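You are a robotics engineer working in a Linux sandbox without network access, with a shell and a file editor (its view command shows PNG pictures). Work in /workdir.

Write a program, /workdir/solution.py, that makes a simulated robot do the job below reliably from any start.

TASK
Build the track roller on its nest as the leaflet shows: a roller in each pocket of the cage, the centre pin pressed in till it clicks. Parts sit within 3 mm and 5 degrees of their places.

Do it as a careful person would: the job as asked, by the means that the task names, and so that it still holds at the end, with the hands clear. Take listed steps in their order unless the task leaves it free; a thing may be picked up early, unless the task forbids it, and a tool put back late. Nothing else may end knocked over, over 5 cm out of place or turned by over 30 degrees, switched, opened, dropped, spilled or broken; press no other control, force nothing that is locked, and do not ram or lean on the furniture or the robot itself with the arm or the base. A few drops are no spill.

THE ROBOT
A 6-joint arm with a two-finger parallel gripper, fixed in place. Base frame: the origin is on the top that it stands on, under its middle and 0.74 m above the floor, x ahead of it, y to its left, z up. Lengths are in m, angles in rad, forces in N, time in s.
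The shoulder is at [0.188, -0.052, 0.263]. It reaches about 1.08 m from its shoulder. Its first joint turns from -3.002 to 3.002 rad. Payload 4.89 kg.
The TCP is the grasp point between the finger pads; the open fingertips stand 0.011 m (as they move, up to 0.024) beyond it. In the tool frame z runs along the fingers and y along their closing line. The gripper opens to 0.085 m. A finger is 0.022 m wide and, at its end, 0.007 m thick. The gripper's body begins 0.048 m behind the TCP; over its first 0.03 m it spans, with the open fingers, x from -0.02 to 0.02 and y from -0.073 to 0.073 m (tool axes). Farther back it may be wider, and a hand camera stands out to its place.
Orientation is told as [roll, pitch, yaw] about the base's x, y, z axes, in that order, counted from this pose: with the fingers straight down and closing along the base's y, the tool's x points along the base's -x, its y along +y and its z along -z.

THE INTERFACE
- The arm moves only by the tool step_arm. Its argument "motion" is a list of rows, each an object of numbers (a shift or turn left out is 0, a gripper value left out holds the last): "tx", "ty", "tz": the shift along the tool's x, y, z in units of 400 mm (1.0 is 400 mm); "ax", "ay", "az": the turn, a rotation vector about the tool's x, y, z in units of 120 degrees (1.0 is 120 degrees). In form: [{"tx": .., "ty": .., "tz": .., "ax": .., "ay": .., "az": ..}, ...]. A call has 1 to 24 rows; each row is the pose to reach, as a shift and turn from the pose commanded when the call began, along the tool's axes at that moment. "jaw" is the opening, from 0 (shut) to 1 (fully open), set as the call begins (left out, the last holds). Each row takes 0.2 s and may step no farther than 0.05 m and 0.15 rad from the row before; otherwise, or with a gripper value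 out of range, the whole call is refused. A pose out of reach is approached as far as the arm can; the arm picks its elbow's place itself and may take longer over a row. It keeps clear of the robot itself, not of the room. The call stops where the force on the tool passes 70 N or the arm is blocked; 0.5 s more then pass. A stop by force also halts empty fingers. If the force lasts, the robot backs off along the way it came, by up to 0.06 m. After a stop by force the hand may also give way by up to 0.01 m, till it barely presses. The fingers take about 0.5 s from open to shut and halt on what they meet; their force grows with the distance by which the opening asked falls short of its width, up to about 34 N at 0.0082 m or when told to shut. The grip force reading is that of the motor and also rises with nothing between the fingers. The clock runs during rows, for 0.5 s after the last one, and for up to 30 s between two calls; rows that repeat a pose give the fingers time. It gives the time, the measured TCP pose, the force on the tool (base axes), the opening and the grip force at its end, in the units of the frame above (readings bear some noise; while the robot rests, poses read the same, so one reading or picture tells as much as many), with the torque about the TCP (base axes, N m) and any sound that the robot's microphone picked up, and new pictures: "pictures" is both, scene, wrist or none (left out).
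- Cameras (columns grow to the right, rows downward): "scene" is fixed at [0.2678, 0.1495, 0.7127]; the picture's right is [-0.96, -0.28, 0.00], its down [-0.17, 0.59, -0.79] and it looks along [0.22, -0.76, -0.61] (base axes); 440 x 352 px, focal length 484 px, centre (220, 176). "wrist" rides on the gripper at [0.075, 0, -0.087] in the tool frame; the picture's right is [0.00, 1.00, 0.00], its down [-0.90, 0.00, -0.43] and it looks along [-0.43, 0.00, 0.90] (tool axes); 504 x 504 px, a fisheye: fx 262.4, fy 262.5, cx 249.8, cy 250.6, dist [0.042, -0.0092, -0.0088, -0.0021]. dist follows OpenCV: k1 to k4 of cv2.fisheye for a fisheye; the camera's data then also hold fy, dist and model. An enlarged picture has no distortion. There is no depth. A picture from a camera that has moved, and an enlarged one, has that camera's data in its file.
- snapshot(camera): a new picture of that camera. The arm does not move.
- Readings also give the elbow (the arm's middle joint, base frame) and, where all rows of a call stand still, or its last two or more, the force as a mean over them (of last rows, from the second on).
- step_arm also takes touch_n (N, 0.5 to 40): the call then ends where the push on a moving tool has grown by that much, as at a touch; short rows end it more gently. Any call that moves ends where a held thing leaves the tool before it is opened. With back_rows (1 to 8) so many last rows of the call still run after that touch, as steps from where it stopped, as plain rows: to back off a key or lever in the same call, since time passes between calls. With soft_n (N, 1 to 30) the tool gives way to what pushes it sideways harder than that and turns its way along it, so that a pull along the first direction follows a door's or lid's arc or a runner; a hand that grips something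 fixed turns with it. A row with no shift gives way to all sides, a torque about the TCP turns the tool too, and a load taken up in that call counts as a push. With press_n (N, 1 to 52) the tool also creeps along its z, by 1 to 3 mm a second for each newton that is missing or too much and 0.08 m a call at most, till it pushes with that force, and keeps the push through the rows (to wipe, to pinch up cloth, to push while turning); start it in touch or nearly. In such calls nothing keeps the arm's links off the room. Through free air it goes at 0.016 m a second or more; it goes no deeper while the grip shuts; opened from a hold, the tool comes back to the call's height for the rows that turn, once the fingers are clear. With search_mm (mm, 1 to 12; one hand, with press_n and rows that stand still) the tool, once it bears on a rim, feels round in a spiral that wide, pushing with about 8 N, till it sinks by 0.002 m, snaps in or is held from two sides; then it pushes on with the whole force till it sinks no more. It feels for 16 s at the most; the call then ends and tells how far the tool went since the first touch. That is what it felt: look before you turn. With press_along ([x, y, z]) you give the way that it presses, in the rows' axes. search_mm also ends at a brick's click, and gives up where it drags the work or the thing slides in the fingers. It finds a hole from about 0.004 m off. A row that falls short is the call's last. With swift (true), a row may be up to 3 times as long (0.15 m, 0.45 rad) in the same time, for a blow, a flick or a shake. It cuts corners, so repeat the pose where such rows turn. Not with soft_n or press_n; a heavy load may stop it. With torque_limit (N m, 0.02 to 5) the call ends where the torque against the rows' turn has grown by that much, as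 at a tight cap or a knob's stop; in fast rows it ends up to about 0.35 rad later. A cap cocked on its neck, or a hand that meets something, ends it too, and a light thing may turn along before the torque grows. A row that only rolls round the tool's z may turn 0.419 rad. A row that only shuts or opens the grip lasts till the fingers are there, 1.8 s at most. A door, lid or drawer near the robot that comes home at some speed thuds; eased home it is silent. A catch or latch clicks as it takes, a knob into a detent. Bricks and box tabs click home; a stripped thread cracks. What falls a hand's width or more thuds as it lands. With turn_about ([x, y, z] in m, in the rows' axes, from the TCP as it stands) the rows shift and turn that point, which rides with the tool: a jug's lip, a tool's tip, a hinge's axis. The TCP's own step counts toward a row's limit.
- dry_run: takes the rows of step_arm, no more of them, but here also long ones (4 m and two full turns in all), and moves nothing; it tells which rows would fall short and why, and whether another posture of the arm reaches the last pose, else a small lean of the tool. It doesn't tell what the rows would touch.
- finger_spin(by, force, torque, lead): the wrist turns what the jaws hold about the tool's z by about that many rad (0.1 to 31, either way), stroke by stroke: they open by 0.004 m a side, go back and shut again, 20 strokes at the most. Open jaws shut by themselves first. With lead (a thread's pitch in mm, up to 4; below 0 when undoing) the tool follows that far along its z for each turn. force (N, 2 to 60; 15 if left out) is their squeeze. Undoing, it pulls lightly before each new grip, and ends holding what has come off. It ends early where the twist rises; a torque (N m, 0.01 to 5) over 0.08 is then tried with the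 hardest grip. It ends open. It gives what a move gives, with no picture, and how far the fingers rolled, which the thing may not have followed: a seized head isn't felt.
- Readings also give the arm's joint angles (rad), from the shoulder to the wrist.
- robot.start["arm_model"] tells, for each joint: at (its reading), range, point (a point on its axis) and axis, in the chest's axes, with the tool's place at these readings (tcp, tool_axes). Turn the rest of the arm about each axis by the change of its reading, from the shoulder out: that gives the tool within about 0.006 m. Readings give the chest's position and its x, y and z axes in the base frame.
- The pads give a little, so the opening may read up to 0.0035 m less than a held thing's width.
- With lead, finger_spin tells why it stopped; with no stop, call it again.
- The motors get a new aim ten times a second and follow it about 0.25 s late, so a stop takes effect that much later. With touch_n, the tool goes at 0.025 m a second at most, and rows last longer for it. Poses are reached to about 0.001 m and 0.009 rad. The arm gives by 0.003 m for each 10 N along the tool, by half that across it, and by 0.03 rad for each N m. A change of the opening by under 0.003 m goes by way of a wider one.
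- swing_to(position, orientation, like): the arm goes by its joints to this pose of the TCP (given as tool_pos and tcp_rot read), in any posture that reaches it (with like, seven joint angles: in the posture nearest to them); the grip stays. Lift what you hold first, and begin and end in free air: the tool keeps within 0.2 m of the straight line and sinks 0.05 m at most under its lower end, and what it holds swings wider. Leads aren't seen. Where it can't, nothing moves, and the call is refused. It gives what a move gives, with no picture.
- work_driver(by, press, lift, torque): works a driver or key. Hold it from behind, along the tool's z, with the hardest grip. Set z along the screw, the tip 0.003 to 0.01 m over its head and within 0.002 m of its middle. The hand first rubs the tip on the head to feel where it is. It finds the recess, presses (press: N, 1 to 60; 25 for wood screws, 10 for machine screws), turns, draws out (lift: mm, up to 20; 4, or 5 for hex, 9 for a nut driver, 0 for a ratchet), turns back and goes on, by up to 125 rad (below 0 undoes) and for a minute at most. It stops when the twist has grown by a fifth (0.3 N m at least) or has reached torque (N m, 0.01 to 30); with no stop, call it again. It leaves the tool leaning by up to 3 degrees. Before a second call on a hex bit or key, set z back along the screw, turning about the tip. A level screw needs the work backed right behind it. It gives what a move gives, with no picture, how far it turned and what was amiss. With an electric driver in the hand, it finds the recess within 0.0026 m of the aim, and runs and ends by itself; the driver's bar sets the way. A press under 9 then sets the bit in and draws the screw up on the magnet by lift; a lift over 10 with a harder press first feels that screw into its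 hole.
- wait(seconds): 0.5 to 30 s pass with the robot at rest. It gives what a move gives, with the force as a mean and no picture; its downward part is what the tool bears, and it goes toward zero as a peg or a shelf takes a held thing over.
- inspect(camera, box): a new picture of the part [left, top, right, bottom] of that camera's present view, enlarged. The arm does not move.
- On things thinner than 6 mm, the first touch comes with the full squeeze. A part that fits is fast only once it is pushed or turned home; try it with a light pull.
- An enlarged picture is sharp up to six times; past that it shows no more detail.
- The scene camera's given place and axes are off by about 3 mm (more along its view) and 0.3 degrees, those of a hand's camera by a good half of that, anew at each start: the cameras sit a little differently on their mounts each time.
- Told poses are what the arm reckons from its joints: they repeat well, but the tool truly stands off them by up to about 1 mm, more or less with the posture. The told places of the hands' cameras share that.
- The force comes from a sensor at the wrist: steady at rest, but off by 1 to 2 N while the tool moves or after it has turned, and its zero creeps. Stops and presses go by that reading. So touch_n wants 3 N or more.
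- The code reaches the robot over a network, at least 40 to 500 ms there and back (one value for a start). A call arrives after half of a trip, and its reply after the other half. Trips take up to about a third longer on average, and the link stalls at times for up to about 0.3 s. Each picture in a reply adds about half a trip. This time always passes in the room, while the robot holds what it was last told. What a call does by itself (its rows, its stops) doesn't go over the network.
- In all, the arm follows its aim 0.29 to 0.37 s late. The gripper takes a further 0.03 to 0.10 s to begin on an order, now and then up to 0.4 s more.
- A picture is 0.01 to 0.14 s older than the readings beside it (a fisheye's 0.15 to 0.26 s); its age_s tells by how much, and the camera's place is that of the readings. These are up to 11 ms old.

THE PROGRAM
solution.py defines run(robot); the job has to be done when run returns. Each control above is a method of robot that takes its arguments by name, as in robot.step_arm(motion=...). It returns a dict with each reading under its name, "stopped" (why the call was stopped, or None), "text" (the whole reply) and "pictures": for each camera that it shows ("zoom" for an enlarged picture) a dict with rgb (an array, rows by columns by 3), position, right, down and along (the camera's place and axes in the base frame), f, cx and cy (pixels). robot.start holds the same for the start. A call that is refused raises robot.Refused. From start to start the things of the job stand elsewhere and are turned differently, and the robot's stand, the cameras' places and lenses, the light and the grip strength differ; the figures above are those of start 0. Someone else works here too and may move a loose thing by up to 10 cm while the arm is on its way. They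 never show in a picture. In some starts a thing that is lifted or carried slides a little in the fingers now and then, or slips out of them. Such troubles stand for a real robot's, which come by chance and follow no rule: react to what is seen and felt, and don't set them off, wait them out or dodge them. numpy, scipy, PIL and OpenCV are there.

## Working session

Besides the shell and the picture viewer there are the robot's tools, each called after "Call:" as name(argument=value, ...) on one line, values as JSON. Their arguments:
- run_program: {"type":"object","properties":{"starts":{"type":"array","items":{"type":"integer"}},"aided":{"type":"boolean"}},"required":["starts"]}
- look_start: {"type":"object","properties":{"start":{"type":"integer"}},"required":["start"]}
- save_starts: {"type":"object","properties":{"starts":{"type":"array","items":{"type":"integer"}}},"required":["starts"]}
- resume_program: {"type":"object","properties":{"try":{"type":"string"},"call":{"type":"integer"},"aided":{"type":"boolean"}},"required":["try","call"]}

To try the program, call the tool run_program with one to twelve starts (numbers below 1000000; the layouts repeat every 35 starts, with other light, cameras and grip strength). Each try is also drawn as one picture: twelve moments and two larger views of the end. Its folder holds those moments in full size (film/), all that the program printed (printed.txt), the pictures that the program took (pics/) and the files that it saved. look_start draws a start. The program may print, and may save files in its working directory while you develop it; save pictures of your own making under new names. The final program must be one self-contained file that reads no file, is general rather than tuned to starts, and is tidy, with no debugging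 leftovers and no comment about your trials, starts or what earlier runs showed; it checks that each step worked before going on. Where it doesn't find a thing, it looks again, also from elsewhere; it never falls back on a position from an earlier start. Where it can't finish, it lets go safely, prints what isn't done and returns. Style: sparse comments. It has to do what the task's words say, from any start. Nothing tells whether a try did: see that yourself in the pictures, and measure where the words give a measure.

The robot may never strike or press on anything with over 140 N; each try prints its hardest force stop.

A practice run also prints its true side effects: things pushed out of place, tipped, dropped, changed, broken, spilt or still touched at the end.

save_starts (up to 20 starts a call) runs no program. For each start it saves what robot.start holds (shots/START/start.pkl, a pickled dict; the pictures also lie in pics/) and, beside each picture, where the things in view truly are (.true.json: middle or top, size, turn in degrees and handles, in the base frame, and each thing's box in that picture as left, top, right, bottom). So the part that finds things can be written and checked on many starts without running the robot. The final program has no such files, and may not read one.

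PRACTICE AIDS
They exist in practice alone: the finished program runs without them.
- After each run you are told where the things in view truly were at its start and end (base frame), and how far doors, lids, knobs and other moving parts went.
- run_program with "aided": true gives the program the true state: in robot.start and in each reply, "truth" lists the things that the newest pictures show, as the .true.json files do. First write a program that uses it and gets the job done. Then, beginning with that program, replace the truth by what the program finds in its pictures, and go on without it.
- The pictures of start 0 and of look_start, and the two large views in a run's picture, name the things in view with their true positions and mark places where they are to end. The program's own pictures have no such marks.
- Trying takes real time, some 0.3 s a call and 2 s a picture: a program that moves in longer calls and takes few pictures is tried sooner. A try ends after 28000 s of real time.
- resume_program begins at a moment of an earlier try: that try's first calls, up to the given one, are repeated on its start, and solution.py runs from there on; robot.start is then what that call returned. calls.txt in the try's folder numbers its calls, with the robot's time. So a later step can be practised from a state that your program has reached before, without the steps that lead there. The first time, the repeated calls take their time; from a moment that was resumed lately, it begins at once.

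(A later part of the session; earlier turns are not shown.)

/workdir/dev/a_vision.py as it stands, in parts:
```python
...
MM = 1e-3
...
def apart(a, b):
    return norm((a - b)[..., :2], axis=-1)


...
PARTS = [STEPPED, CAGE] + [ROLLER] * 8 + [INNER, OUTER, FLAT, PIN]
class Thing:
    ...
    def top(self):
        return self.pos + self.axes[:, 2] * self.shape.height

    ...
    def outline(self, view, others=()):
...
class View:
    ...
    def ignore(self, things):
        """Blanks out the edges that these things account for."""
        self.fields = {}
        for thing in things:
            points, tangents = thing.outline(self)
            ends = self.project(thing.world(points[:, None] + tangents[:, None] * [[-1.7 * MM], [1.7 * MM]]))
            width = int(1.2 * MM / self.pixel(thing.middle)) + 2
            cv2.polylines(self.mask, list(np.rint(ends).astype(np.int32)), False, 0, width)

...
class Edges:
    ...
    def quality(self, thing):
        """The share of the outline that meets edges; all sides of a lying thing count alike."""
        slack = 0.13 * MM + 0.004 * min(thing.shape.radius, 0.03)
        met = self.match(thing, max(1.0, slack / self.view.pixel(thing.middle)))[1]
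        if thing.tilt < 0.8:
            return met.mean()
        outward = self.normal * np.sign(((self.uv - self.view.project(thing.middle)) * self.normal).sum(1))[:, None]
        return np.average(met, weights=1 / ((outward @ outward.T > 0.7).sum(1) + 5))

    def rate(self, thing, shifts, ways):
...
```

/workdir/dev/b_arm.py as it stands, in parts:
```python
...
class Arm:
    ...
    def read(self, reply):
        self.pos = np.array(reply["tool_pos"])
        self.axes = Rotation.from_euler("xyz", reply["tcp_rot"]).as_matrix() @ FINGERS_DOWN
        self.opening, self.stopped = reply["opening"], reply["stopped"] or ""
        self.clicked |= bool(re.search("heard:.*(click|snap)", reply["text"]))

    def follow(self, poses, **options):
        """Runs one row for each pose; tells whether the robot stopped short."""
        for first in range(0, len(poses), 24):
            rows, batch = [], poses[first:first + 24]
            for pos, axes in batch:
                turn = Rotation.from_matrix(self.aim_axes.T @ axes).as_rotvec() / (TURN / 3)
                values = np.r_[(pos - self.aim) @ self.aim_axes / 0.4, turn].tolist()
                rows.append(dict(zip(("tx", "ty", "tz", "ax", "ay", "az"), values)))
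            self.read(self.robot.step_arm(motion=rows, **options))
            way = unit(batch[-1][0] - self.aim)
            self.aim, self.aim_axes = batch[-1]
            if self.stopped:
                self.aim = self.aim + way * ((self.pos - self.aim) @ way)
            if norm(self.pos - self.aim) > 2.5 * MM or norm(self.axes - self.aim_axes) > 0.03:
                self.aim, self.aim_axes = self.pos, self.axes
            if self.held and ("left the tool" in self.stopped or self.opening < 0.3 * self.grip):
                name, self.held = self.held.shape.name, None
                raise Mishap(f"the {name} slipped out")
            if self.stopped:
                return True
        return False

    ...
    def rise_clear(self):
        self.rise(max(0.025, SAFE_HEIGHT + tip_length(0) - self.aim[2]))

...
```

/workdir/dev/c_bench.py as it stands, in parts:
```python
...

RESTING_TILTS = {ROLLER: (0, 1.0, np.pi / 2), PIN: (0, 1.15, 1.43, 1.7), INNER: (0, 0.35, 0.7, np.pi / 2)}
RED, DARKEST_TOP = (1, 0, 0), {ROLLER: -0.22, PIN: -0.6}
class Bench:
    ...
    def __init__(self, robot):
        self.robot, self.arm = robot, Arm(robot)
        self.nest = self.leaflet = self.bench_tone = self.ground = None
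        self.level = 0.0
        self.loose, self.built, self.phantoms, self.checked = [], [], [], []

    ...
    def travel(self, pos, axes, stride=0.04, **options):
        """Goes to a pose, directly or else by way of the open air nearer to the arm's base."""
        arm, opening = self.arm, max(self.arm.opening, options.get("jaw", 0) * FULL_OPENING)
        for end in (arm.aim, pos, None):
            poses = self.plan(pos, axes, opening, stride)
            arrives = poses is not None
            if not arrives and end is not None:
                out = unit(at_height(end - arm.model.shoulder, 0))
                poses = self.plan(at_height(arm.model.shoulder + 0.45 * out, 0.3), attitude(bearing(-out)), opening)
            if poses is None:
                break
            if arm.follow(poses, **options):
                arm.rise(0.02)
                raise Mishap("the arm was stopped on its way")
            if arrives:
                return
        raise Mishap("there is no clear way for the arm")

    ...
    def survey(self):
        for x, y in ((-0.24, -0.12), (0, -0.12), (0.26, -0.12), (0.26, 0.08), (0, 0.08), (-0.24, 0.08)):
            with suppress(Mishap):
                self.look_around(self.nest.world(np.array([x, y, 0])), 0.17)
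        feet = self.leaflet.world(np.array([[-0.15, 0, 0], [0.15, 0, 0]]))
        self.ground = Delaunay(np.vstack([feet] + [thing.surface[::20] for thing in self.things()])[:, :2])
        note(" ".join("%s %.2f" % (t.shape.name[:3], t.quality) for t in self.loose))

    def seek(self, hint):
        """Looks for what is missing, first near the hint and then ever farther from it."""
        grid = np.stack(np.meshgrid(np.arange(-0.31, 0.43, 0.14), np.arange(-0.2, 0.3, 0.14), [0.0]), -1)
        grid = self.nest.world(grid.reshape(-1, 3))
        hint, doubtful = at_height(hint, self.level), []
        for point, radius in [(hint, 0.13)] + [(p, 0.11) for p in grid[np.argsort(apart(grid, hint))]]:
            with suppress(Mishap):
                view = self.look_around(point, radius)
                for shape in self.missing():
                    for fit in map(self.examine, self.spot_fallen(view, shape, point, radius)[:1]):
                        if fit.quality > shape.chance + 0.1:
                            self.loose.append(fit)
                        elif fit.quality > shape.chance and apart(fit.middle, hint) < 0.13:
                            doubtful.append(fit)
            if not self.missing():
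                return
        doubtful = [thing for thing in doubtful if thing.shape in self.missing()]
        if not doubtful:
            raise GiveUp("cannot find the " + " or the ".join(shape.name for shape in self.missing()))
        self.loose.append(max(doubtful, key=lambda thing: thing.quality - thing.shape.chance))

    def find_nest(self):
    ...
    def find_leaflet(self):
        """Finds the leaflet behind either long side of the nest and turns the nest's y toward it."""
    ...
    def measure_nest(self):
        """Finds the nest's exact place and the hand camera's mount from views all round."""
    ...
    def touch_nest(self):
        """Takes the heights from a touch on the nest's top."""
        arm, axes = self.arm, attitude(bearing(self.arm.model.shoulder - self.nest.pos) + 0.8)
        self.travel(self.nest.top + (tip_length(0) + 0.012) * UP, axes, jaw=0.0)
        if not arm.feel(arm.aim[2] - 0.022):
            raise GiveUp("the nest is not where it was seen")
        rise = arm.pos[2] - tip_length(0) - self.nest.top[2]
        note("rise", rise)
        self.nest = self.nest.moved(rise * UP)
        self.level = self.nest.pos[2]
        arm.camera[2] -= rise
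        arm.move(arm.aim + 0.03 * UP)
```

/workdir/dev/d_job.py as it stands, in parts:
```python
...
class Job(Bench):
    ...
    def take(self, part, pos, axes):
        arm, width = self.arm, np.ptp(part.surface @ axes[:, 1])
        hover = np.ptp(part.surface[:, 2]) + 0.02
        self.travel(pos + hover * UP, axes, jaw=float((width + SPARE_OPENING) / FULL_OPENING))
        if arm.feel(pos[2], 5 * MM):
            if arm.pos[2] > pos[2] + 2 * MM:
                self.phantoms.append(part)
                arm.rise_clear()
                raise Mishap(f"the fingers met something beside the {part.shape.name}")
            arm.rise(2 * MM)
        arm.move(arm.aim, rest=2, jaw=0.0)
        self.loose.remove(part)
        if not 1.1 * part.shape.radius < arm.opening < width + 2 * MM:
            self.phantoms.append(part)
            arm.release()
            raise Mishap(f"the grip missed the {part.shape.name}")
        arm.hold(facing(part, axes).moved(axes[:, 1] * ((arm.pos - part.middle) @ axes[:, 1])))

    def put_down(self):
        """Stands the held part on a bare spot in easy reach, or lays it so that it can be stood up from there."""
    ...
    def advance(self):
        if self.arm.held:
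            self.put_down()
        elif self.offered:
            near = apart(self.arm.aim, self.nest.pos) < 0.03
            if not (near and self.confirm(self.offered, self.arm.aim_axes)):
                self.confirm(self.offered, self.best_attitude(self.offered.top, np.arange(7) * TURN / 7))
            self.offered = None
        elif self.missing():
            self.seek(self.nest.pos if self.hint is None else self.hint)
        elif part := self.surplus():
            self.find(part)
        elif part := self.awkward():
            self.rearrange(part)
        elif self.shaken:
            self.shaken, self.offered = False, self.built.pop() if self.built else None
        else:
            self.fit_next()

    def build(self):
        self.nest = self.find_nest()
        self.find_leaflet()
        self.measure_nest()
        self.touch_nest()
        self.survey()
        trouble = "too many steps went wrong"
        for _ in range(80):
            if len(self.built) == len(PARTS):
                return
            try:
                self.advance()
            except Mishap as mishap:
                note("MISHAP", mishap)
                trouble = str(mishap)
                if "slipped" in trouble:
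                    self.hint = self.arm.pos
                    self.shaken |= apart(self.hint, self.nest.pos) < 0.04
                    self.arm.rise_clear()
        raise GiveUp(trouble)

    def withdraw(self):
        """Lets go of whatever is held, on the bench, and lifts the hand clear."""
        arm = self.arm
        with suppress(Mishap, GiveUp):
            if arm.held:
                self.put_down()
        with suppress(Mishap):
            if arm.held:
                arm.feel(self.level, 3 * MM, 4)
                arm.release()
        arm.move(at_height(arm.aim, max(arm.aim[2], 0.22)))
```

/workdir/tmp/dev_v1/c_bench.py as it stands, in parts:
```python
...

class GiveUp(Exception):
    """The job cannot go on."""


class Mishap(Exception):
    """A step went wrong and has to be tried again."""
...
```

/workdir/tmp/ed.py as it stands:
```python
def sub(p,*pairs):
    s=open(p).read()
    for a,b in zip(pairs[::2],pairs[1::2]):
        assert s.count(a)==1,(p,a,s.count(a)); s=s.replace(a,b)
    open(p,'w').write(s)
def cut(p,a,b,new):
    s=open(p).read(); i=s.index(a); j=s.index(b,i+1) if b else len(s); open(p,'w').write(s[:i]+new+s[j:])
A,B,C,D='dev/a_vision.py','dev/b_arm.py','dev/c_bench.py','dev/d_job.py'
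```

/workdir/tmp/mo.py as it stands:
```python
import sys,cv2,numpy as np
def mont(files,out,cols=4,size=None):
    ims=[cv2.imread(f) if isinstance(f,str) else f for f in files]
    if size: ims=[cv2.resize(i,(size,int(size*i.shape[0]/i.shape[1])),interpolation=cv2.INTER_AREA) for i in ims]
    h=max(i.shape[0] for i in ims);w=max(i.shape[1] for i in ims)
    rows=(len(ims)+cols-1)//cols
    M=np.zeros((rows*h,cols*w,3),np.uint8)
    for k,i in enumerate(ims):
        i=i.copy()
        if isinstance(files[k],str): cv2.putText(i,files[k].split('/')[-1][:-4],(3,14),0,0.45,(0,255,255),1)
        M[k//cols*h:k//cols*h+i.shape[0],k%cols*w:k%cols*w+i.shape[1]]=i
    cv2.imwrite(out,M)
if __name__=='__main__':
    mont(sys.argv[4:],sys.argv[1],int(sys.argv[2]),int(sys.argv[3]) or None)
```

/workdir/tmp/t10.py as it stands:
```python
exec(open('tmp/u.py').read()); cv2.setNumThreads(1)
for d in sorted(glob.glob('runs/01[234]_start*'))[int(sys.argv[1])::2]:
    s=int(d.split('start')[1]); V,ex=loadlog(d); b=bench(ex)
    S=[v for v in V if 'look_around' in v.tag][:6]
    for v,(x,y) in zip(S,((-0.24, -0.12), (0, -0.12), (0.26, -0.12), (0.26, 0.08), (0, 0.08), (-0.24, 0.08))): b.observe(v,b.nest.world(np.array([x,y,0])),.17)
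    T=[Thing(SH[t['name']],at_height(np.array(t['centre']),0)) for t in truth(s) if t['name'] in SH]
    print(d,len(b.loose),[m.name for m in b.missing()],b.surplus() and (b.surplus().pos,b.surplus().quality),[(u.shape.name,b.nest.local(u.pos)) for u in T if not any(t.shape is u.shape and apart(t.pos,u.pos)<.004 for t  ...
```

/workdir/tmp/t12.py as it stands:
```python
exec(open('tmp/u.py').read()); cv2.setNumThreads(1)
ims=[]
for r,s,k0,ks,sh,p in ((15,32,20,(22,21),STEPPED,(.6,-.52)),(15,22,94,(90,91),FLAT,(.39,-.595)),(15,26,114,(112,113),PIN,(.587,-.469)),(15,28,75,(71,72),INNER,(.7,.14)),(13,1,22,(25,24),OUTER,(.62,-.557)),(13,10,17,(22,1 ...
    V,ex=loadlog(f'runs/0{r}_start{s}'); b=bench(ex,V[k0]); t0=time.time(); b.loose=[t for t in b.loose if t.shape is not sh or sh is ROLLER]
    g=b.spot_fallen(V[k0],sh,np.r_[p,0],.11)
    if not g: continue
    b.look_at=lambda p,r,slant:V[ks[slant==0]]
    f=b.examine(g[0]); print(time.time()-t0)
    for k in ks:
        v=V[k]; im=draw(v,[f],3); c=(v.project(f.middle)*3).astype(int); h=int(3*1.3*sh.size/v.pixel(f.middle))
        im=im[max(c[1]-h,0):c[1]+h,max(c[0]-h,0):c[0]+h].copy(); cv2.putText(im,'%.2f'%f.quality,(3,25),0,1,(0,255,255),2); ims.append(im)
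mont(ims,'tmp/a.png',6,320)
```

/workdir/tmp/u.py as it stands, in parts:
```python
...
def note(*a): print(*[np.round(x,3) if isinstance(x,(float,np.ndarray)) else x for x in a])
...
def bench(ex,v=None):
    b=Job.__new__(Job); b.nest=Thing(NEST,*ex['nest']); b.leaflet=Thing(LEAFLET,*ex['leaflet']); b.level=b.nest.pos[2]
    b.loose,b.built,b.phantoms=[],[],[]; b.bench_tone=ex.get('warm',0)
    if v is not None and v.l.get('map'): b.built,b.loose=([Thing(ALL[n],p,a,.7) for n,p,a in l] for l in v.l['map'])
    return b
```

View /workdir/tmp/a.png

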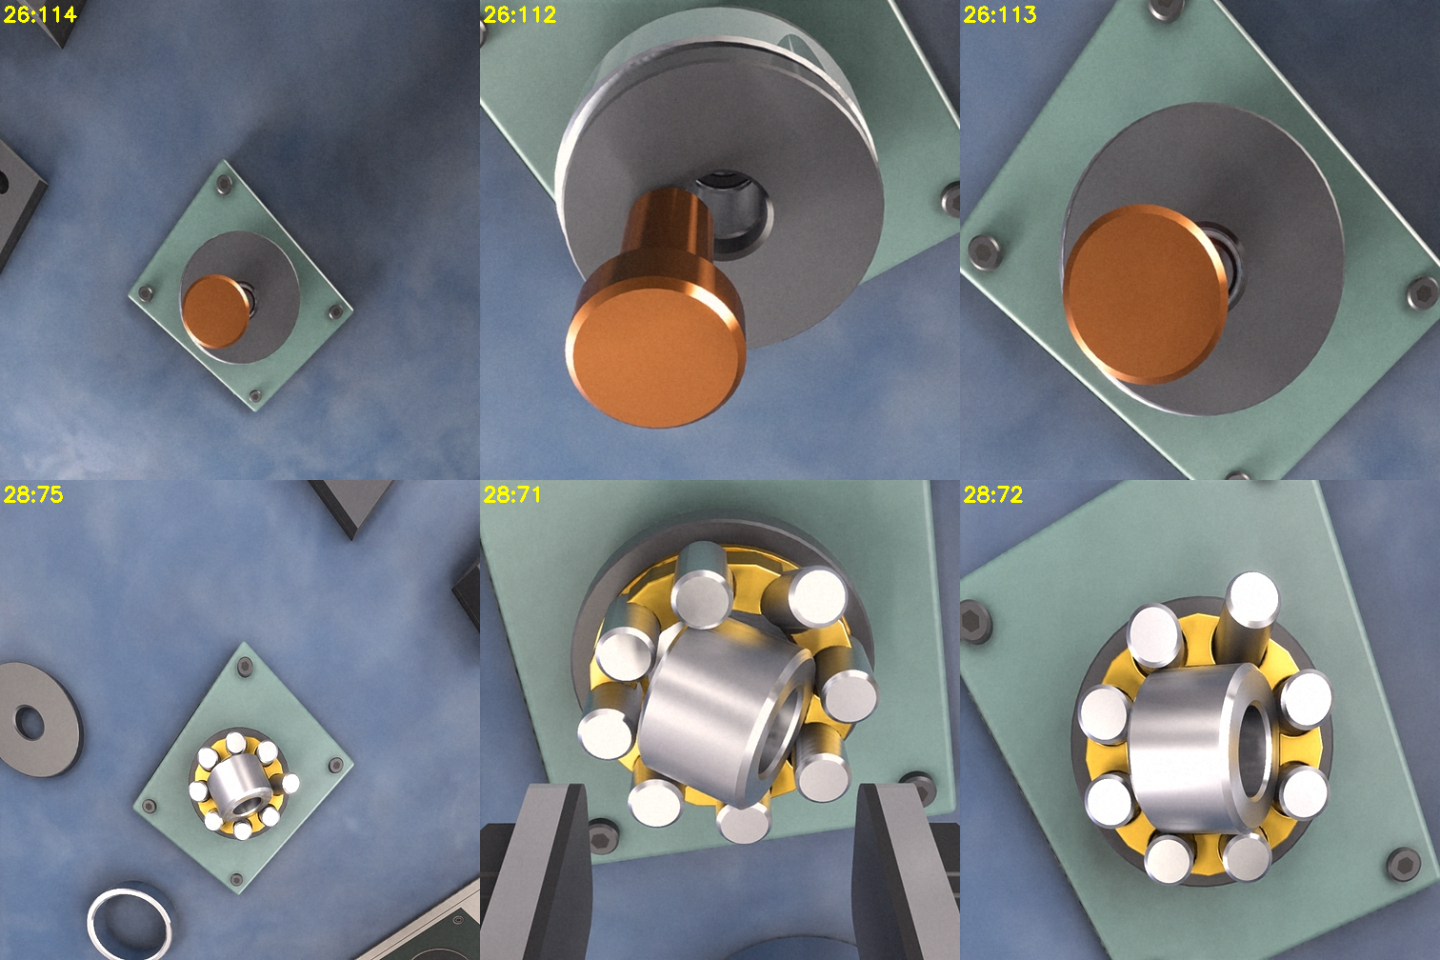

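```bash
cd /workdir && cp -r dev tmp/dev_v3 && cat > tmp/e.py <<'EOF'
exec(open('tmp/ed.py').read())
sub(A,"""            points, tangents = thing.outline(self)
            ends =""","""            points, tangents = thing.outline(self, [t for t in things if t.top[2] > thing.top[2] + MM
                                                    and apart(t.middle, thing.middle) < t.shape.radius])
            ends =""")
EOF
python3 tmp/e.py && python3 tmp/t12.py
```

```text
fallen stepped side plate 0.11 [ 0.604 -0.526  0.018] 0.093 0.654 [ 0.604 -0.526  0.018] 0.088 0.652
fallen stepped side plate 0.015 [ 0.604 -0.527  0.018] 0.062 0.532 [ 0.604 -0.527  0.019] 0.085 0.53
examine stepped side plate [ 0.604 -0.527  0.016] 0.00 0.00 [ 0.604 -0.527  0.016] 0.00 0.70 [ 0.604 -0.527  0.016] 0.00 0.00 [ 0.604 -0.527  0.016] 0.00 0.70 [ 0.604 -0.527  0.016] 0.00 0.70
7.4718849658966064
fallen flat side plate 0.11 [ 0.387 -0.597  0.06 ] 0.01 0.401 [ 0.387 -0.597  0.059] 0.041 0.4
fallen flat side plate 0.015 [ 0.387 -0.596  0.059] 0.01 0.496 [ 0.387 -0.596  0.059] 0.0 0.49
examine flat side plate [ 0.387 -0.596  0.059] 0.00 0.69 [ 0.387 -0.596  0.059] 0.00 0.69 [ 0.387 -0.596  0.059] 0.00 0.69 [ 0.387 -0.596  0.059] 0.00 0.69 [ 0.387 -0.596  0.059] 0.00 0.69
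8.080541372299194
fallen centre pin 0.11 [ 0.587 -0.469  0.085] 0.023 0.639 [ 0.585 -0.468  0.086] 0.09 0.636
fallen centre pin 0.015 [ 0.587 -0.47   0.085] 0.034 0.653 [ 0.587 -0.469  0.085] 0.026 0.656
examine centre pin [ 0.586 -0.469  0.085] 0.00 0.71 [ 0.586 -0.469  0.085] 0.00 0.71 [ 0.586 -0.469  0.085] 0.00 0.71 [ 0.586 -0.469  0.085] 0.00 0.71 [ 0.586 -0.469  0.085] 0.00 0.71
11.967266082763672
fallen inner ring 0.11
fallen outer ring 0.11 [ 0.62  -0.556  0.023] 0.326 0.537 [ 0.62  -0.556  0.023] 0.346 0.522
fallen outer ring 0.015 [ 0.622 -0.554  0.021] 0.358 0.465 [ 0.62  -0.557  0.021] 0.38 0.455
examine outer ring [ 0.622 -0.554  0.02 ] 0.33 0.46 [ 0.62  -0.557  0.021] 0.39 0.58 [ 0.62  -0.557  0.021] 0.39 0.58 [ 0.62  -0.557  0.021] 0.39 0.58 [ 0.622 -0.554  0.021] 0.04 0.00
5.762183427810669
fallen centre pin 0.11 [ 0.649 -0.523  0.012] 1.319 0.608 [ 0.649 -0.523  0.012] 1.321 0.597
fallen centre pin 0.015 [ 0.652 -0.522  0.01 ] 1.43 0.62 [ 0.652 -0.522  0.01 ] 1.43 0.61
examine centre pin [ 0.652 -0.522  0.01 ] 1.43 0.63 [ 0.652 -0.522  0.01 ] 1.43 0.63 [ 0.649 -0.522  0.011] 1.45 0.44 [ 0.652 -0.522  0.01 ] 1.42 0.60
8.918525457382202
fallen roller 0.11 [ 0.762 -0.368  0.005] 1.639 0.591 [ 0.762 -0.368  0.005] 1.503 0.541
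fallen roller 0.015 [ 0.763 -0.37   0.005] 1.6 0.709 [ 0.763 -0.37   0.005] 1.598 0.7
examine roller [ 0.763 -0.37   0.005] 1.58 0.67 [ 0.763 -0.37   0.005] 1.58 0.66 [ 0.763 -0.37   0.005] 1.62 0.63 [ 0.763 -0.37   0.005] 1.58 0.66
5.846846580505371
fallen inner ring 0.11 [ 0.376 -0.085  0.016] 1.407 0.493 [ 0.376 -0.084  0.015] 1.481 0.477
fallen inner ring 0.015 [ 0.375 -0.086  0.015] 1.597 0.464 [ 0.375 -0.086  0.015] 1.616 0.443
examine inner ring [ 0.372 -0.087  0.016] 1.69 0.42 [ 0.375 -0.086  0.016] 1.69 0.44 [ 0.373 -0.086  0.016] 1.45 0.40 [ 0.375 -0.086  0.016] 1.41 0.46
5.809725522994995
```

View /workdir/tmp/a.png

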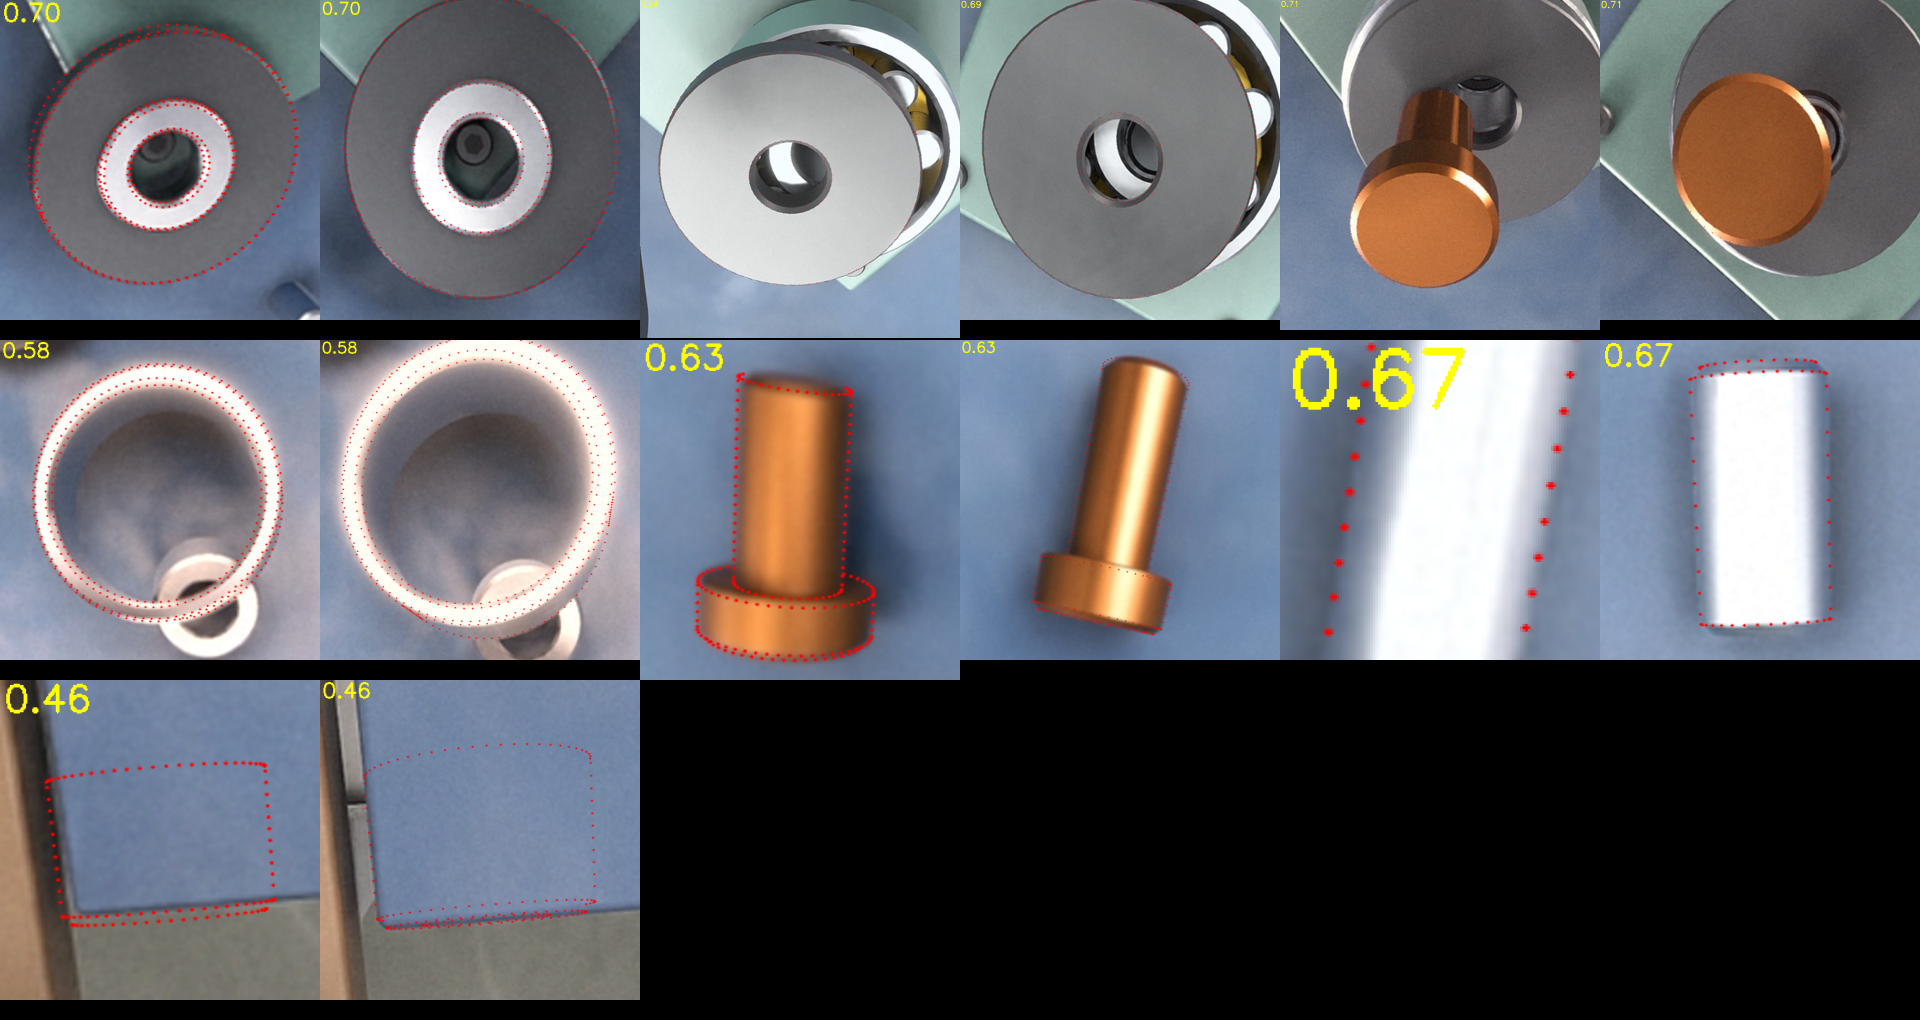

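```bash
cd /workdir && cat > tmp/e.py <<'EOF'
exec(open('tmp/ed.py').read())
sub(A,'''"""The share of the outline that meets edges; all sides of a lying thing count alike."""''','''"""The share of the outline that meets edges; a lying thing has to meet them on all sides."""''',
"""        return np.average(met, weights=1 / ((outward @ outward.T > 0.7).sum(1) + 5))
""","""        side = outward @ outward.T > 0.7
        return np.average(np.sqrt(side @ met / side.sum(1).clip(1)), weights=1 / (side.sum(1) + 5)) ** 2
""")
sub(C,"INNER: (0, 0.35, 0.7, np.pi / 2)","INNER: (0, 0.35, 0.7, 1.1, np.pi / 2)",
"        self.level = 0.0\n","        self.level, self.vain_searches = 0.0, 0\n",
"""        if not doubtful:
""","""        self.vain_searches += 1
        if not doubtful and self.vain_searches > 1 or self.vain_searches > 3:
""",
"""        self.loose.append(max(doubtful, key=lambda thing: thing.quality - thing.shape.chance))
""","""        self.loose += sorted(doubtful, key=lambda thing: thing.shape.chance - thing.quality)[:1]
""",
'raise GiveUp("the nest is not where it was seen")','arm.rise_clear()\n            raise Mishap("the nest is not where it was seen")')
open(C,'a').write('''    def explore(self):
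        self.nest = self.find_nest()
        self.find_leaflet()
        self.measure_nest()
        self.touch_nest()
        self.survey()

''')
sub(D,"""        if self.arm.held:
            self.put_down()
        elif self.offered:""","""        if self.ground is None:
            self.explore()
        elif self.arm.held:
            self.put_down()
        elif self.offered:""")
cut(D,"    def build(self):","    def withdraw",'''    def build(self):
        mishaps = []
        for _ in range(80):
            if len(self.built) == len(PARTS):
                return
            try:
                self.advance()
            except Mishap as mishap:
                note("MISHAP", mishap)
                mishaps.append((len(self.built), str(mishap)))
                if mishaps.count(mishaps[-1]) > 6:
                    raise
                if isinstance(mishap, Slip):
                    self.hint = self.arm.pos
                    self.shaken |= apart(self.hint, self.nest.pos) < 0.04
                    self.arm.rise_clear()
        raise GiveUp("too many steps went wrong")

''')
sub(A,'''class GiveUp(''','''class Slip(Mishap):
    """The held part has left the fingers."""


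class GiveUp(''')
sub(B,'raise Mishap(f"the {name} slipped out")','raise Slip(f"the {name} slipped out")')
sub('dev/x7.py',"raise Mishap(","raise Slip(")
EOF
python3 tmp/e.py && tail -25 dev/c_bench.py && python3 tmp/t12.py | cut -c1-150
```

```text
        around = nest.pos + circle(0.06, 60)
        self.nest, self.bench_tone = nest, views[0].tone(around[~nest.hides(around, views[0].pos, 2 * MM)])

    def touch_nest(self):
        """Takes the heights from a touch on the nest's top."""
        arm, axes = self.arm, attitude(bearing(self.arm.model.shoulder - self.nest.pos) + 0.8)
        self.travel(self.nest.top + (tip_length(0) + 0.012) * UP, axes, jaw=0.0)
        if not arm.feel(arm.aim[2] - 0.022):
            arm.rise_clear()
            raise Mishap("the nest is not where it was seen")
        rise = arm.pos[2] - tip_length(0) - self.nest.top[2]
        note("rise", rise)
        self.nest = self.nest.moved(rise * UP)
        self.level = self.nest.pos[2]
        arm.camera[2] -= rise
        arm.move(arm.aim + 0.03 * UP)


    def explore(self):
        self.nest = self.find_nest()
        self.find_leaflet()
        self.measure_nest()
        self.touch_nest()
        self.survey()

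fallen stepped side plate 0.11 [ 0.604 -0.526  0.018] 0.093 0.654 [ 0.604 -0.526  0.018] 0.088 0.652
fallen stepped side plate 0.015 [ 0.604 -0.527  0.018] 0.062 0.532 [ 0.604 -0.527  0.019] 0.085 0.53
examine stepped side plate [ 0.604 -0.527  0.016] 0.00 0.00 [ 0.604 -0.527  0.016] 0.00 0.70 [ 0.604 -0.527  0.016] 0.00 0.00 [ 0.604 -0.527  0.016] 0
7.235008955001831
fallen flat side plate 0.11 [ 0.387 -0.597  0.06 ] 0.01 0.401 [ 0.387 -0.597  0.059] 0.041 0.4
fallen flat side plate 0.015 [ 0.387 -0.596  0.059] 0.01 0.496 [ 0.387 -0.596  0.059] 0.0 0.49
examine flat side plate [ 0.387 -0.596  0.059] 0.00 0.69 [ 0.387 -0.596  0.059] 0.00 0.69 [ 0.387 -0.596  0.059] 0.00 0.69 [ 0.387 -0.596  0.059] 0.00
7.8449177742004395
fallen centre pin 0.11 [ 0.587 -0.469  0.085] 0.023 0.639 [ 0.585 -0.468  0.086] 0.09 0.636
fallen centre pin 0.015 [ 0.587 -0.47   0.085] 0.034 0.653 [ 0.587 -0.469  0.085] 0.026 0.656
examine centre pin [ 0.586 -0.469  0.085] 0.00 0.71 [ 0.586 -0.469  0.085] 0.00 0.71 [ 0.586 -0.469  0.085] 0.00 0.71 [ 0.586 -0.469  0.085] 0.00 0.71
12.527862310409546
fallen inner ring 0.11
fallen outer ring 0.11 [ 0.62  -0.556  0.023] 0.326 0.537 [ 0.62  -0.556  0.023] 0.346 0.522
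fallen outer ring 0.015 [ 0.622 -0.554  0.021] 0.358 0.465 [ 0.62  -0.557  0.021] 0.38 0.455
examine outer ring [ 0.622 -0.554  0.02 ] 0.33 0.46 [ 0.62  -0.557  0.021] 0.39 0.58 [ 0.62  -0.557  0.021] 0.39 0.58 [ 0.62  -0.557  0.021] 0.39 0.58
5.593887805938721
fallen centre pin 0.11 [ 0.649 -0.523  0.012] 1.319 0.617 [ 0.649 -0.523  0.012] 1.321 0.596
fallen centre pin 0.015 [ 0.652 -0.522  0.01 ] 1.43 0.619 [ 0.652 -0.522  0.01 ] 1.43 0.609
examine centre pin [ 0.652 -0.522  0.01 ] 1.43 0.62 [ 0.652 -0.522  0.01 ] 1.43 0.63 [ 0.652 -0.522  0.01 ] 1.42 0.60
8.76634931564331
fallen roller 0.11 [ 0.762 -0.368  0.005] 1.469 0.544 [ 0.762 -0.368  0.005] 1.639 0.57
fallen roller 0.015 [ 0.763 -0.37   0.005] 1.594 0.693 [ 0.763 -0.37   0.005] 1.591 0.691
examine roller [ 0.763 -0.37   0.005] 1.58 0.64 [ 0.763 -0.37   0.005] 1.58 0.64 [ 0.763 -0.37   0.005] 1.57 0.65 [ 0.762 -0.371  0.006] 1.46 0.47
5.7722179889678955
fallen inner ring 0.11 [ 0.376 -0.084  0.016] 1.369 0.409 [ 0.376 -0.084  0.015] 1.481 0.417
fallen inner ring 0.015
examine inner ring [ 0.375 -0.086  0.016] 1.41 0.37
7.424283981323242
```

```bash
cd /workdir && sed -i 's/b.loose,b.built,b.phantoms=\[\],\[\],\[\];/b.loose,b.built,b.phantoms,b.checked=[],[],[],[];/' tmp/u.py && (python3 tmp/t10.py 0 > tmp/o0 2>&1 & python3 tmp/t10.py 1 > tmp/o1 2>&1; wait; cat tmp/o0 tmp/o1)
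```

```text
runs/012_start16 16 [] None []
runs/012_start25 16 [] None []
runs/012_start5 16 [] None []
runs/013_start1 16 [] None []
runs/013_start3 16 [] None []
runs/013_start7 15 ['roller'] None [('roller', array([ 0.0223, -0.082 ,  0.0002]))]
runs/014_start11 16 [] None []
runs/014_start13 16 [] None []
runs/014_start15 16 [] None []
runs/014_start18 16 [] None []
runs/014_start20 16 [] None []
runs/012_start2 15 ['roller'] None [('roller', array([ 0.0127, -0.0805,  0.0009]))]
runs/012_start30 16 [] None []
runs/012_start9 16 [] None []
runs/013_start10 16 [] None []
runs/013_start6 16 [] None []
runs/013_start8 16 [] None []
runs/014_start12 16 [] None []
runs/014_start14 16 [] None []
runs/014_start17 16 [] None []
runs/014_start19 16 [] None []
runs/014_start21 16 [] None []
```

```bash
cd /workdir && python3 - <<'EOF'
exec(open('tmp/ed.py').read())
sub(C,"UP)\n\n\n    def explore","UP)\n\n    def explore")
open(C,'a').write("\n")
EOF
tail -c 60 dev/c_bench.py | od -c | tail -3; tail -c 30 dev/b_arm.py | od -c; tail -c 30 dev/d_job.py | od -c; ./mk.sh x7
```

```text
0000040   t   (   )  \n                                   s   e   l   f
0000060   .   s   u   r   v   e   y   (   )  \n  \n  \n
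0000074
0000000   (   r   e   p   l   y   [   "   p   i   c   t   u   r   e   s
0000020   "   ]   [   "   z   o   o   m   "   ]   )  \n  \n  \n
0000036
0000000   i   m   ,       m   a   x   (   a   r   m   .   a   i   m   [
0000020   2   ]   ,       0   .   2   2   )   )   )  \n  \n  \n
0000036
```

Call:
run_program(starts=[22,23,26,32,33,34,17], aided=true)

```text
start 22: the program ran to its end; ended at 782 s after 483 calls; force stops 0; side effects: none; picture: runs/016_start22/film.png
truly, at the start (base frame, m): stepped side plate middle [0.497, -0.506, 0.005], turned 96.0 degrees; roller cage middle [0.33, -0.463, 0.005], turned 23.0 degrees; inner ring middle [0.364, -0.304, 0.01], turned 155.0 degrees; outer ring middle [0.231, -0.493, 0.011], turned 61.0 degrees; flat side plate middle [0.274, -0.617, 0.004], turned 122.0 degrees; bearing roller middle [0.353, -0.68, 0.009], turned -25.0 degrees; bearing roller middle [0.659, -0.622, 0.009], turned -100.0 degrees; bearing roller middle [0.442, -0.386, 0.009], turned -70.0 degrees; bearing roller middle [0.643, -0.656, 0.009], turned 177.0 degrees; bearing roller middle [0.326, -0.541, 0.009], turned -67.0 degrees; bearing roller middle [0.48, -0.587, 0.009], turned -80.0 degrees; bearing roller middle [0.531, -0.806, 0.009], turned -128.0 degrees; bearing roller middle [0.388, -0.495, 0.009], turned -6.0 degrees; centre pin middle [0.536, -0.861, 0.022], turned 169.0 degrees
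truly, at the end (base frame, m): stepped side plate middle [0.395, -0.595, 0.029], turned -132.0 degrees; outer ring middle [0.395, -0.595, 0.043], turned 110.0 degrees; flat side plate middle [0.395, -0.595, 0.059], turned -124.0 degrees; centre pin middle [0.395, -0.595, 0.051], turned -17.0 degrees; leaflet middle [0.174, -0.783, 0.133], turned 133.0 degrees
done True
960 66 ['57 the roller is not where it was', '120 the stepped side plate slipped (test 0.080)', '448 the outer ring slipped (test 0.080)', '509 the flat side plate slipped (test 0.001)', '574 the flat side plate slipped out', '680 the centre pin slipped (test 0.001)']

start 23: the program ran to its end; ended at 803 s after 432 calls; force stops 0; side effects: none; picture: runs/016_start23/film.png
truly, at the start (base frame, m): stepped side plate middle [0.768, -0.538, 0.005], turned -83.0 degrees; roller cage middle [0.838, -0.47, 0.005], turned -159.0 degrees; inner ring middle [0.675, -0.552, 0.01], turned 58.0 degrees; outer ring middle [0.66, -0.465, 0.011], turned -153.0 degrees; flat side plate middle [0.798, -0.697, 0.004], turned 130.0 degrees; bearing roller middle [0.544, -0.421, 0.009], turned 40.0 degrees; bearing roller middle [0.61, -0.383, 0.009], turned 103.0 degrees; bearing roller middle [0.582, -0.48, 0.009], turned -77.0 degrees; bearing roller middle [0.509, -0.429, 0.009], turned 134.0 degrees; bearing roller middle [0.567, -0.223, 0.009], turned -120.0 degrees; bearing roller middle [0.61, -0.185, 0.009], turned 84.0 degrees; centre pin middle [0.691, -0.31, 0.022], turned -164.0 degrees
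truly, at the end (base frame, m): stepped side plate middle [0.737, -0.395, 0.029], turned -119.0 degrees; outer ring middle [0.737, -0.395, 0.043], turned 65.0 degrees; flat side plate middle [0.737, -0.395, 0.059], turned -140.0 degrees; centre pin middle [0.737, -0.395, 0.051], turned -118.0 degrees; leaflet middle [0.895, -0.274, 0.133], turned -40.0 degrees
done True
881 26 ['133 the stepped side plate slipped (test 0.080)', '185 the roller cage slipped out', '316 the roller slipped (test 0.040)', '459 the roller slid in the fingers', '657 the outer ring slipped (test 0.040)']

start 26: the program ran to its end; ended at 362 s after 195 calls; force stops 1, the hardest at 70 N; side effects: none; picture: runs/016_start26/film.png
truly, at the start (base frame, m): stepped side plate middle [0.693, -0.632, 0.005], turned 39.0 degrees; roller cage middle [0.416, -0.553, 0.005], turned -143.0 degrees; inner ring middle [0.666, -0.357, 0.01], turned -39.0 degrees; outer ring middle [0.775, -0.731, 0.011], turned -48.0 degrees; flat side plate middle [0.888, -0.534, 0.004], turned -114.0 degrees; bearing roller middle [0.633, -0.305, 0.009], turned 146.0 degrees; bearing roller middle [0.469, -0.284, 0.009], turned -6.0 degrees; bearing roller middle [0.45, -0.51, 0.009], turned 53.0 degrees; bearing roller middle [0.74, -0.691, 0.009], turned -15.0 degrees; bearing roller middle [0.333, -0.508, 0.009], turned 57.0 degrees; bearing roller middle [0.556, -0.369, 0.009], turned 11.0 degrees; bearing roller middle [0.494, -0.528, 0.009], turned -91.0 degrees; bearing roller middle [0.649, -0.411, 0.009], turned 154.0 degrees; centre pin middle [0.314, -0.367, 0.022], turned -133.0 degrees; spacer sleeve middle [0.262, -0.189, 0.006], turned -45.0 degrees; spacer sleeve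 middle [0.228, -0.155, 0.006], turned -45.0 degrees
truly, at the end (base frame, m): stepped side plate middle [0.595, -0.465, 0.029], turned 173.0 degrees; roller cage middle [0.595, -0.466, 0.037], turned -91.0 degrees; inner ring middle [0.666, -0.357, 0.01], turned -39.0 degrees; outer ring middle [0.754, -0.54, 0.011], turned -48.0 degrees; flat side plate middle [0.773, -0.464, 0.004], turned -121.0 degrees; bearing roller middle [0.61, -0.452, 0.044], turned 70.0 degrees; bearing roller middle [0.595, -0.445, 0.044], turned 59.0 degrees; bearing roller middle [0.45, -0.51, 0.009], turned 53.0 degrees; bearing roller middle [0.615, -0.677, 0.009], turned -15.0 degrees; bearing roller middle [0.333, -0.508, 0.009], turned 57.0 degrees; bearing roller middle [0.616, -0.466, 0.044], turned 52.0 degrees; bearing roller middle [0.494, -0.528, 0.009], turned -91.0 degrees; bearing roller middle [0.609, -0.48, 0.044], turned 118.0 degrees; centre pin middle [0.314, -0.367, 0.022], turned -133.0 degrees; leaflet middle [0.75, -0.24, 0.133], turned -45.0 degrees
FAIL GiveUp('there is no room to put down the roller')
395 20 ['98 the flat side plate is not where it was', '112 the flat side plate slipped out', '189 the roller cage slid in the fingers', '349 the roller slid in the fingers']

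start 32: the program ran to its end; ended at 693 s after 424 calls; force stops 0; side effects: none; picture: runs/016_start32/film.png
truly, at the start (base frame, m): stepped side plate middle [0.69, -0.641, 0.005], turned -100.0 degrees; roller cage middle [0.598, -0.687, 0.005], turned -69.0 degrees; inner ring middle [0.562, -0.379, 0.01], turned 158.0 degrees; outer ring middle [0.896, -0.565, 0.011], turned 15.0 degrees; flat side plate middle [0.732, -0.522, 0.004], turned 56.0 degrees; bearing roller middle [0.513, -0.44, 0.009], turned -18.0 degrees; bearing roller middle [0.29, -0.323, 0.009], turned -138.0 degrees; bearing roller middle [0.545, -0.268, 0.009], turned 129.0 degrees; bearing roller middle [0.464, -0.288, 0.009], turned -111.0 degrees; bearing roller middle [0.518, -0.402, 0.009], turned -117.0 degrees; bearing roller middle [0.654, -0.556, 0.009], turned -83.0 degrees; bearing roller middle [0.364, -0.39, 0.009], turned -119.0 degrees; bearing roller middle [0.398, -0.482, 0.009], turned 85.0 degrees; centre pin middle [0.539, -0.565, 0.022], turned -86.0 degrees; end cap middle [0.362, -0.013, 0.007], turned -45.0 degrees; nylon roller middle [0.321, -0.078, 0.01], turned -45.0 degrees
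truly, at the end (base frame, m): stepped side plate middle [0.595, -0.465, 0.029], turned 35.0 degrees; outer ring middle [0.595, -0.464, 0.043], turned 59.0 degrees; flat side plate middle [0.596, -0.465, 0.059], turned 100.0 degrees; centre pin middle [0.596, -0.465, 0.051], turned -40.0 degrees; leaflet middle [0.771, -0.271, 0.133], turned -38.0 degrees
done True
839 37 ['68 the outer ring slipped out', '143 the roller cage slipped out', '191 the roller slipped (test 0.060)', '403 the roller slipped (test 0.020)', '468 the roller slipped out', '552 the inner ring slipped out']

start 33: the program ran to its end; ended at 1680 s after 834 calls; force stops 0; side effects: none; picture: runs/016_start33/film.png
truly, at the start (base frame, m): stepped side plate middle [0.389, -0.332, 0.005], turned 105.0 degrees; roller cage middle [0.558, -0.367, 0.005], turned 37.0 degrees; inner ring middle [0.271, -0.199, 0.01], turned -21.0 degrees; outer ring middle [0.233, -0.401, 0.011], turned -116.0 degrees; flat side plate middle [0.294, -0.528, 0.004], turned -84.0 degrees; bearing roller middle [0.546, -0.496, 0.009], turned -171.0 degrees; bearing roller middle [0.451, -0.582, 0.009], turned 86.0 degrees; bearing roller middle [0.328, -0.454, 0.009], turned 21.0 degrees; bearing roller middle [0.435, -0.38, 0.009], turned -119.0 degrees; bearing roller middle [0.485, -0.419, 0.009], turned -148.0 degrees; bearing roller middle [0.414, -0.594, 0.009], turned -128.0 degrees; bearing roller middle [0.684, -0.46, 0.009], turned -27.0 degrees; bearing roller middle [0.668, -0.653, 0.009], turned -71.0 degrees; centre pin middle [0.591, -0.67, 0.022], turned 117.0 degrees
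truly, at the end (base frame, m): stepped side plate middle [0.43, -0.489, 0.029], turned 60.0 degrees; roller cage middle [0.43, -0.49, 0.037], turned 1.0 degrees; inner ring middle [0.43, -0.49, 0.049], turned -1.0 degrees; outer ring middle [0.233, -0.401, 0.011], turned -116.0 degrees; flat side plate middle [0.294, -0.528, 0.004], turned -84.0 degrees; bearing roller middle [0.43, -0.511, 0.044], turned -128.0 degrees; bearing roller middle [0.452, -0.489, 0.044], turned -79.0 degrees; bearing roller middle [0.445, -0.505, 0.044], turned 84.0 degrees; bearing roller middle [0.445, -0.475, 0.044], turned 82.0 degrees; bearing roller middle [0.43, -0.469, 0.044], turned 59.0 degrees; centre pin middle [0.591, -0.67, 0.022], turned 117.0 degrees; leaflet middle [0.247, -0.71, 0.133], turned 134.0 degrees
FAIL GiveUp('too many steps went wrong')
1763 238 ['319 the roller slipped (test 0.020)', '1400 the inner ring slipped (test 0.001)']

start 34: the program ran to its end; ended at 968 s after 416 calls; force stops 0; side effects: none; picture: runs/016_start34/film.png
truly, at the start (base frame, m): stepped side plate middle [0.95, 0.016, 0.005], turned 18.0 degrees; roller cage middle [0.97, 0.198, 0.005], turned 82.0 degrees; inner ring middle [0.67, -0.097, 0.01], turned -110.0 degrees; outer ring middle [1.066, -0.032, 0.011], turned -77.0 degrees; flat side plate middle [0.774, 0.007, 0.004], turned -13.0 degrees; bearing roller middle [0.44, -0.032, 0.009], turned 144.0 degrees; bearing roller middle [0.632, -0.046, 0.009], turned 121.0 degrees; bearing roller middle [0.508, -0.019, 0.009], turned 8.0 degrees; bearing roller middle [0.53, 0.13, 0.009], turned 27.0 degrees; bearing roller middle [0.785, -0.074, 0.009], turned 151.0 degrees; bearing roller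 middle [0.65, 0.21, 0.009], turned 117.0 degrees; bearing roller middle [0.857, -0.042, 0.009], turned -52.0 degrees; bearing roller middle [0.761, 0.177, 0.009], turned 93.0 degrees; centre pin middle [0.639, 0.052, 0.022], turned 54.0 degrees; leaflet middle [0.691, 0.348, 0.133], turned -5.0 degrees; belt pulley middle [0.33, 0.117, 0.007], turned 0.0 degrees
truly, at the end (base frame, m): stepped side plate middle [0.75, 0.092, 0.029], turned 108.0 degrees; roller cage middle [0.751, 0.092, 0.037], turned 89.0 degrees; inner ring middle [0.67, -0.097, 0.01], turned -110.0 degrees; outer ring middle [0.93, -0.073, 0.011], turned -77.0 degrees; flat side plate middle [0.774, 0.007, 0.004], turned -13.0 degrees; bearing roller middle [0.737, 0.106, 0.044], turned -134.0 degrees; bearing roller middle [0.731, 0.092, 0.044], turned 8.0 degrees; bearing roller middle [0.751, 0.112, 0.044], turned 66.0 degrees; bearing roller middle [0.736, 0.078, 0.044], turned -154.0 degrees; bearing roller middle [0.765, 0.106, 0.044], turned 122.0 degrees; bearing roller middle [0.751, 0.071, 0.044], turned 16.0 degrees; bearing roller middle [0.771, 0.092, 0.044], turned 42.0 degrees; centre pin middle [0.639, 0.052, 0.022], turned 54.0 degrees; leaflet middle [0.691, 0.348, 0.133], turned -5.0 degrees; belt pulley middle [0.33, 0.117, 0.007], turned 0.0 degrees; nylon roller middle [0.282, 0.172, 0.01], turned 0.0 degrees
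FAIL GiveUp('cannot find the roller')
1192 311 ['426 the roller slipped (test 0.001)', '468 the grip missed the roller', '499 the grip missed the roller', '525 the roller is not where it was', '749 the roller is not where it was']

start 17: the program ran to its end; ended at 1068 s after 375 calls; force stops 0; side effects: none; picture: runs/016_start17/film.png
truly, at the start (base frame, m): stepped side plate middle [0.788, -0.31, 0.005], turned 120.0 degrees; roller cage middle [0.714, -0.469, 0.005], turned 17.0 degrees; inner ring middle [0.569, -0.442, 0.01], turned -151.0 degrees; outer ring middle [0.747, -0.575, 0.011], turned 40.0 degrees; flat side plate middle [0.88, -0.438, 0.004], turned 132.0 degrees; bearing roller middle [0.598, -0.267, 0.009], turned 178.0 degrees; bearing roller middle [0.488, -0.382, 0.009], turned 1.0 degrees; bearing roller middle [0.487, -0.424, 0.009], turned 108.0 degrees; bearing roller middle [0.407, -0.284, 0.009], turned 174.0 degrees; bearing roller middle [0.572, -0.045, 0.009], turned 65.0 degrees; bearing roller middle [0.559, -0.37, 0.009], turned 78.0 degrees; bearing roller middle [0.583, -0.3, 0.009], turned 58.0 degrees; centre pin middle [0.589, -0.121, 0.022], turned -46.0 degrees; belt pulley middle [0.387, -0.009, 0.007], turned -45.0 degrees; spacer sleeve middle [0.333, -0.047, 0.006], turned -45.0 degrees; nylon roller middle [0.392, 0.064, 0.01], turned -45.0 degrees
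truly, at the end (base frame, m): inner ring middle [0.569, -0.442, 0.01], turned -151.0 degrees; outer ring middle [0.747, -0.575, 0.011], turned 40.0 degrees; flat side plate middle [0.835, -0.41, 0.004], turned 132.0 degrees; bearing roller middle [0.488, -0.382, 0.009], turned 1.0 degrees; bearing roller middle [0.487, -0.424, 0.009], turned 108.0 degrees; centre pin middle [0.589, -0.121, 0.022], turned -46.0 degrees; blue cloth middle [0.764, -1.081, 0.048], its own corners [[0.879, -1.091, 0.047], [0.798, -0.978, 0.035], [0.694, -1.087, 0.057], [0.772, -1.206, 0.035]], 38% lying open
FAIL GiveUp('cannot find the roller')
1128 310 ['120 the stepped side plate slipped (test 0.020)', '271 the roller slipped (test 0.040)', '437 the roller slipped (test 0.020)', '493 the grip missed the roller', '561 the fingers met something beside the roller', '581 the fingers met something beside the roller', '589 the roller is not where it was']
```

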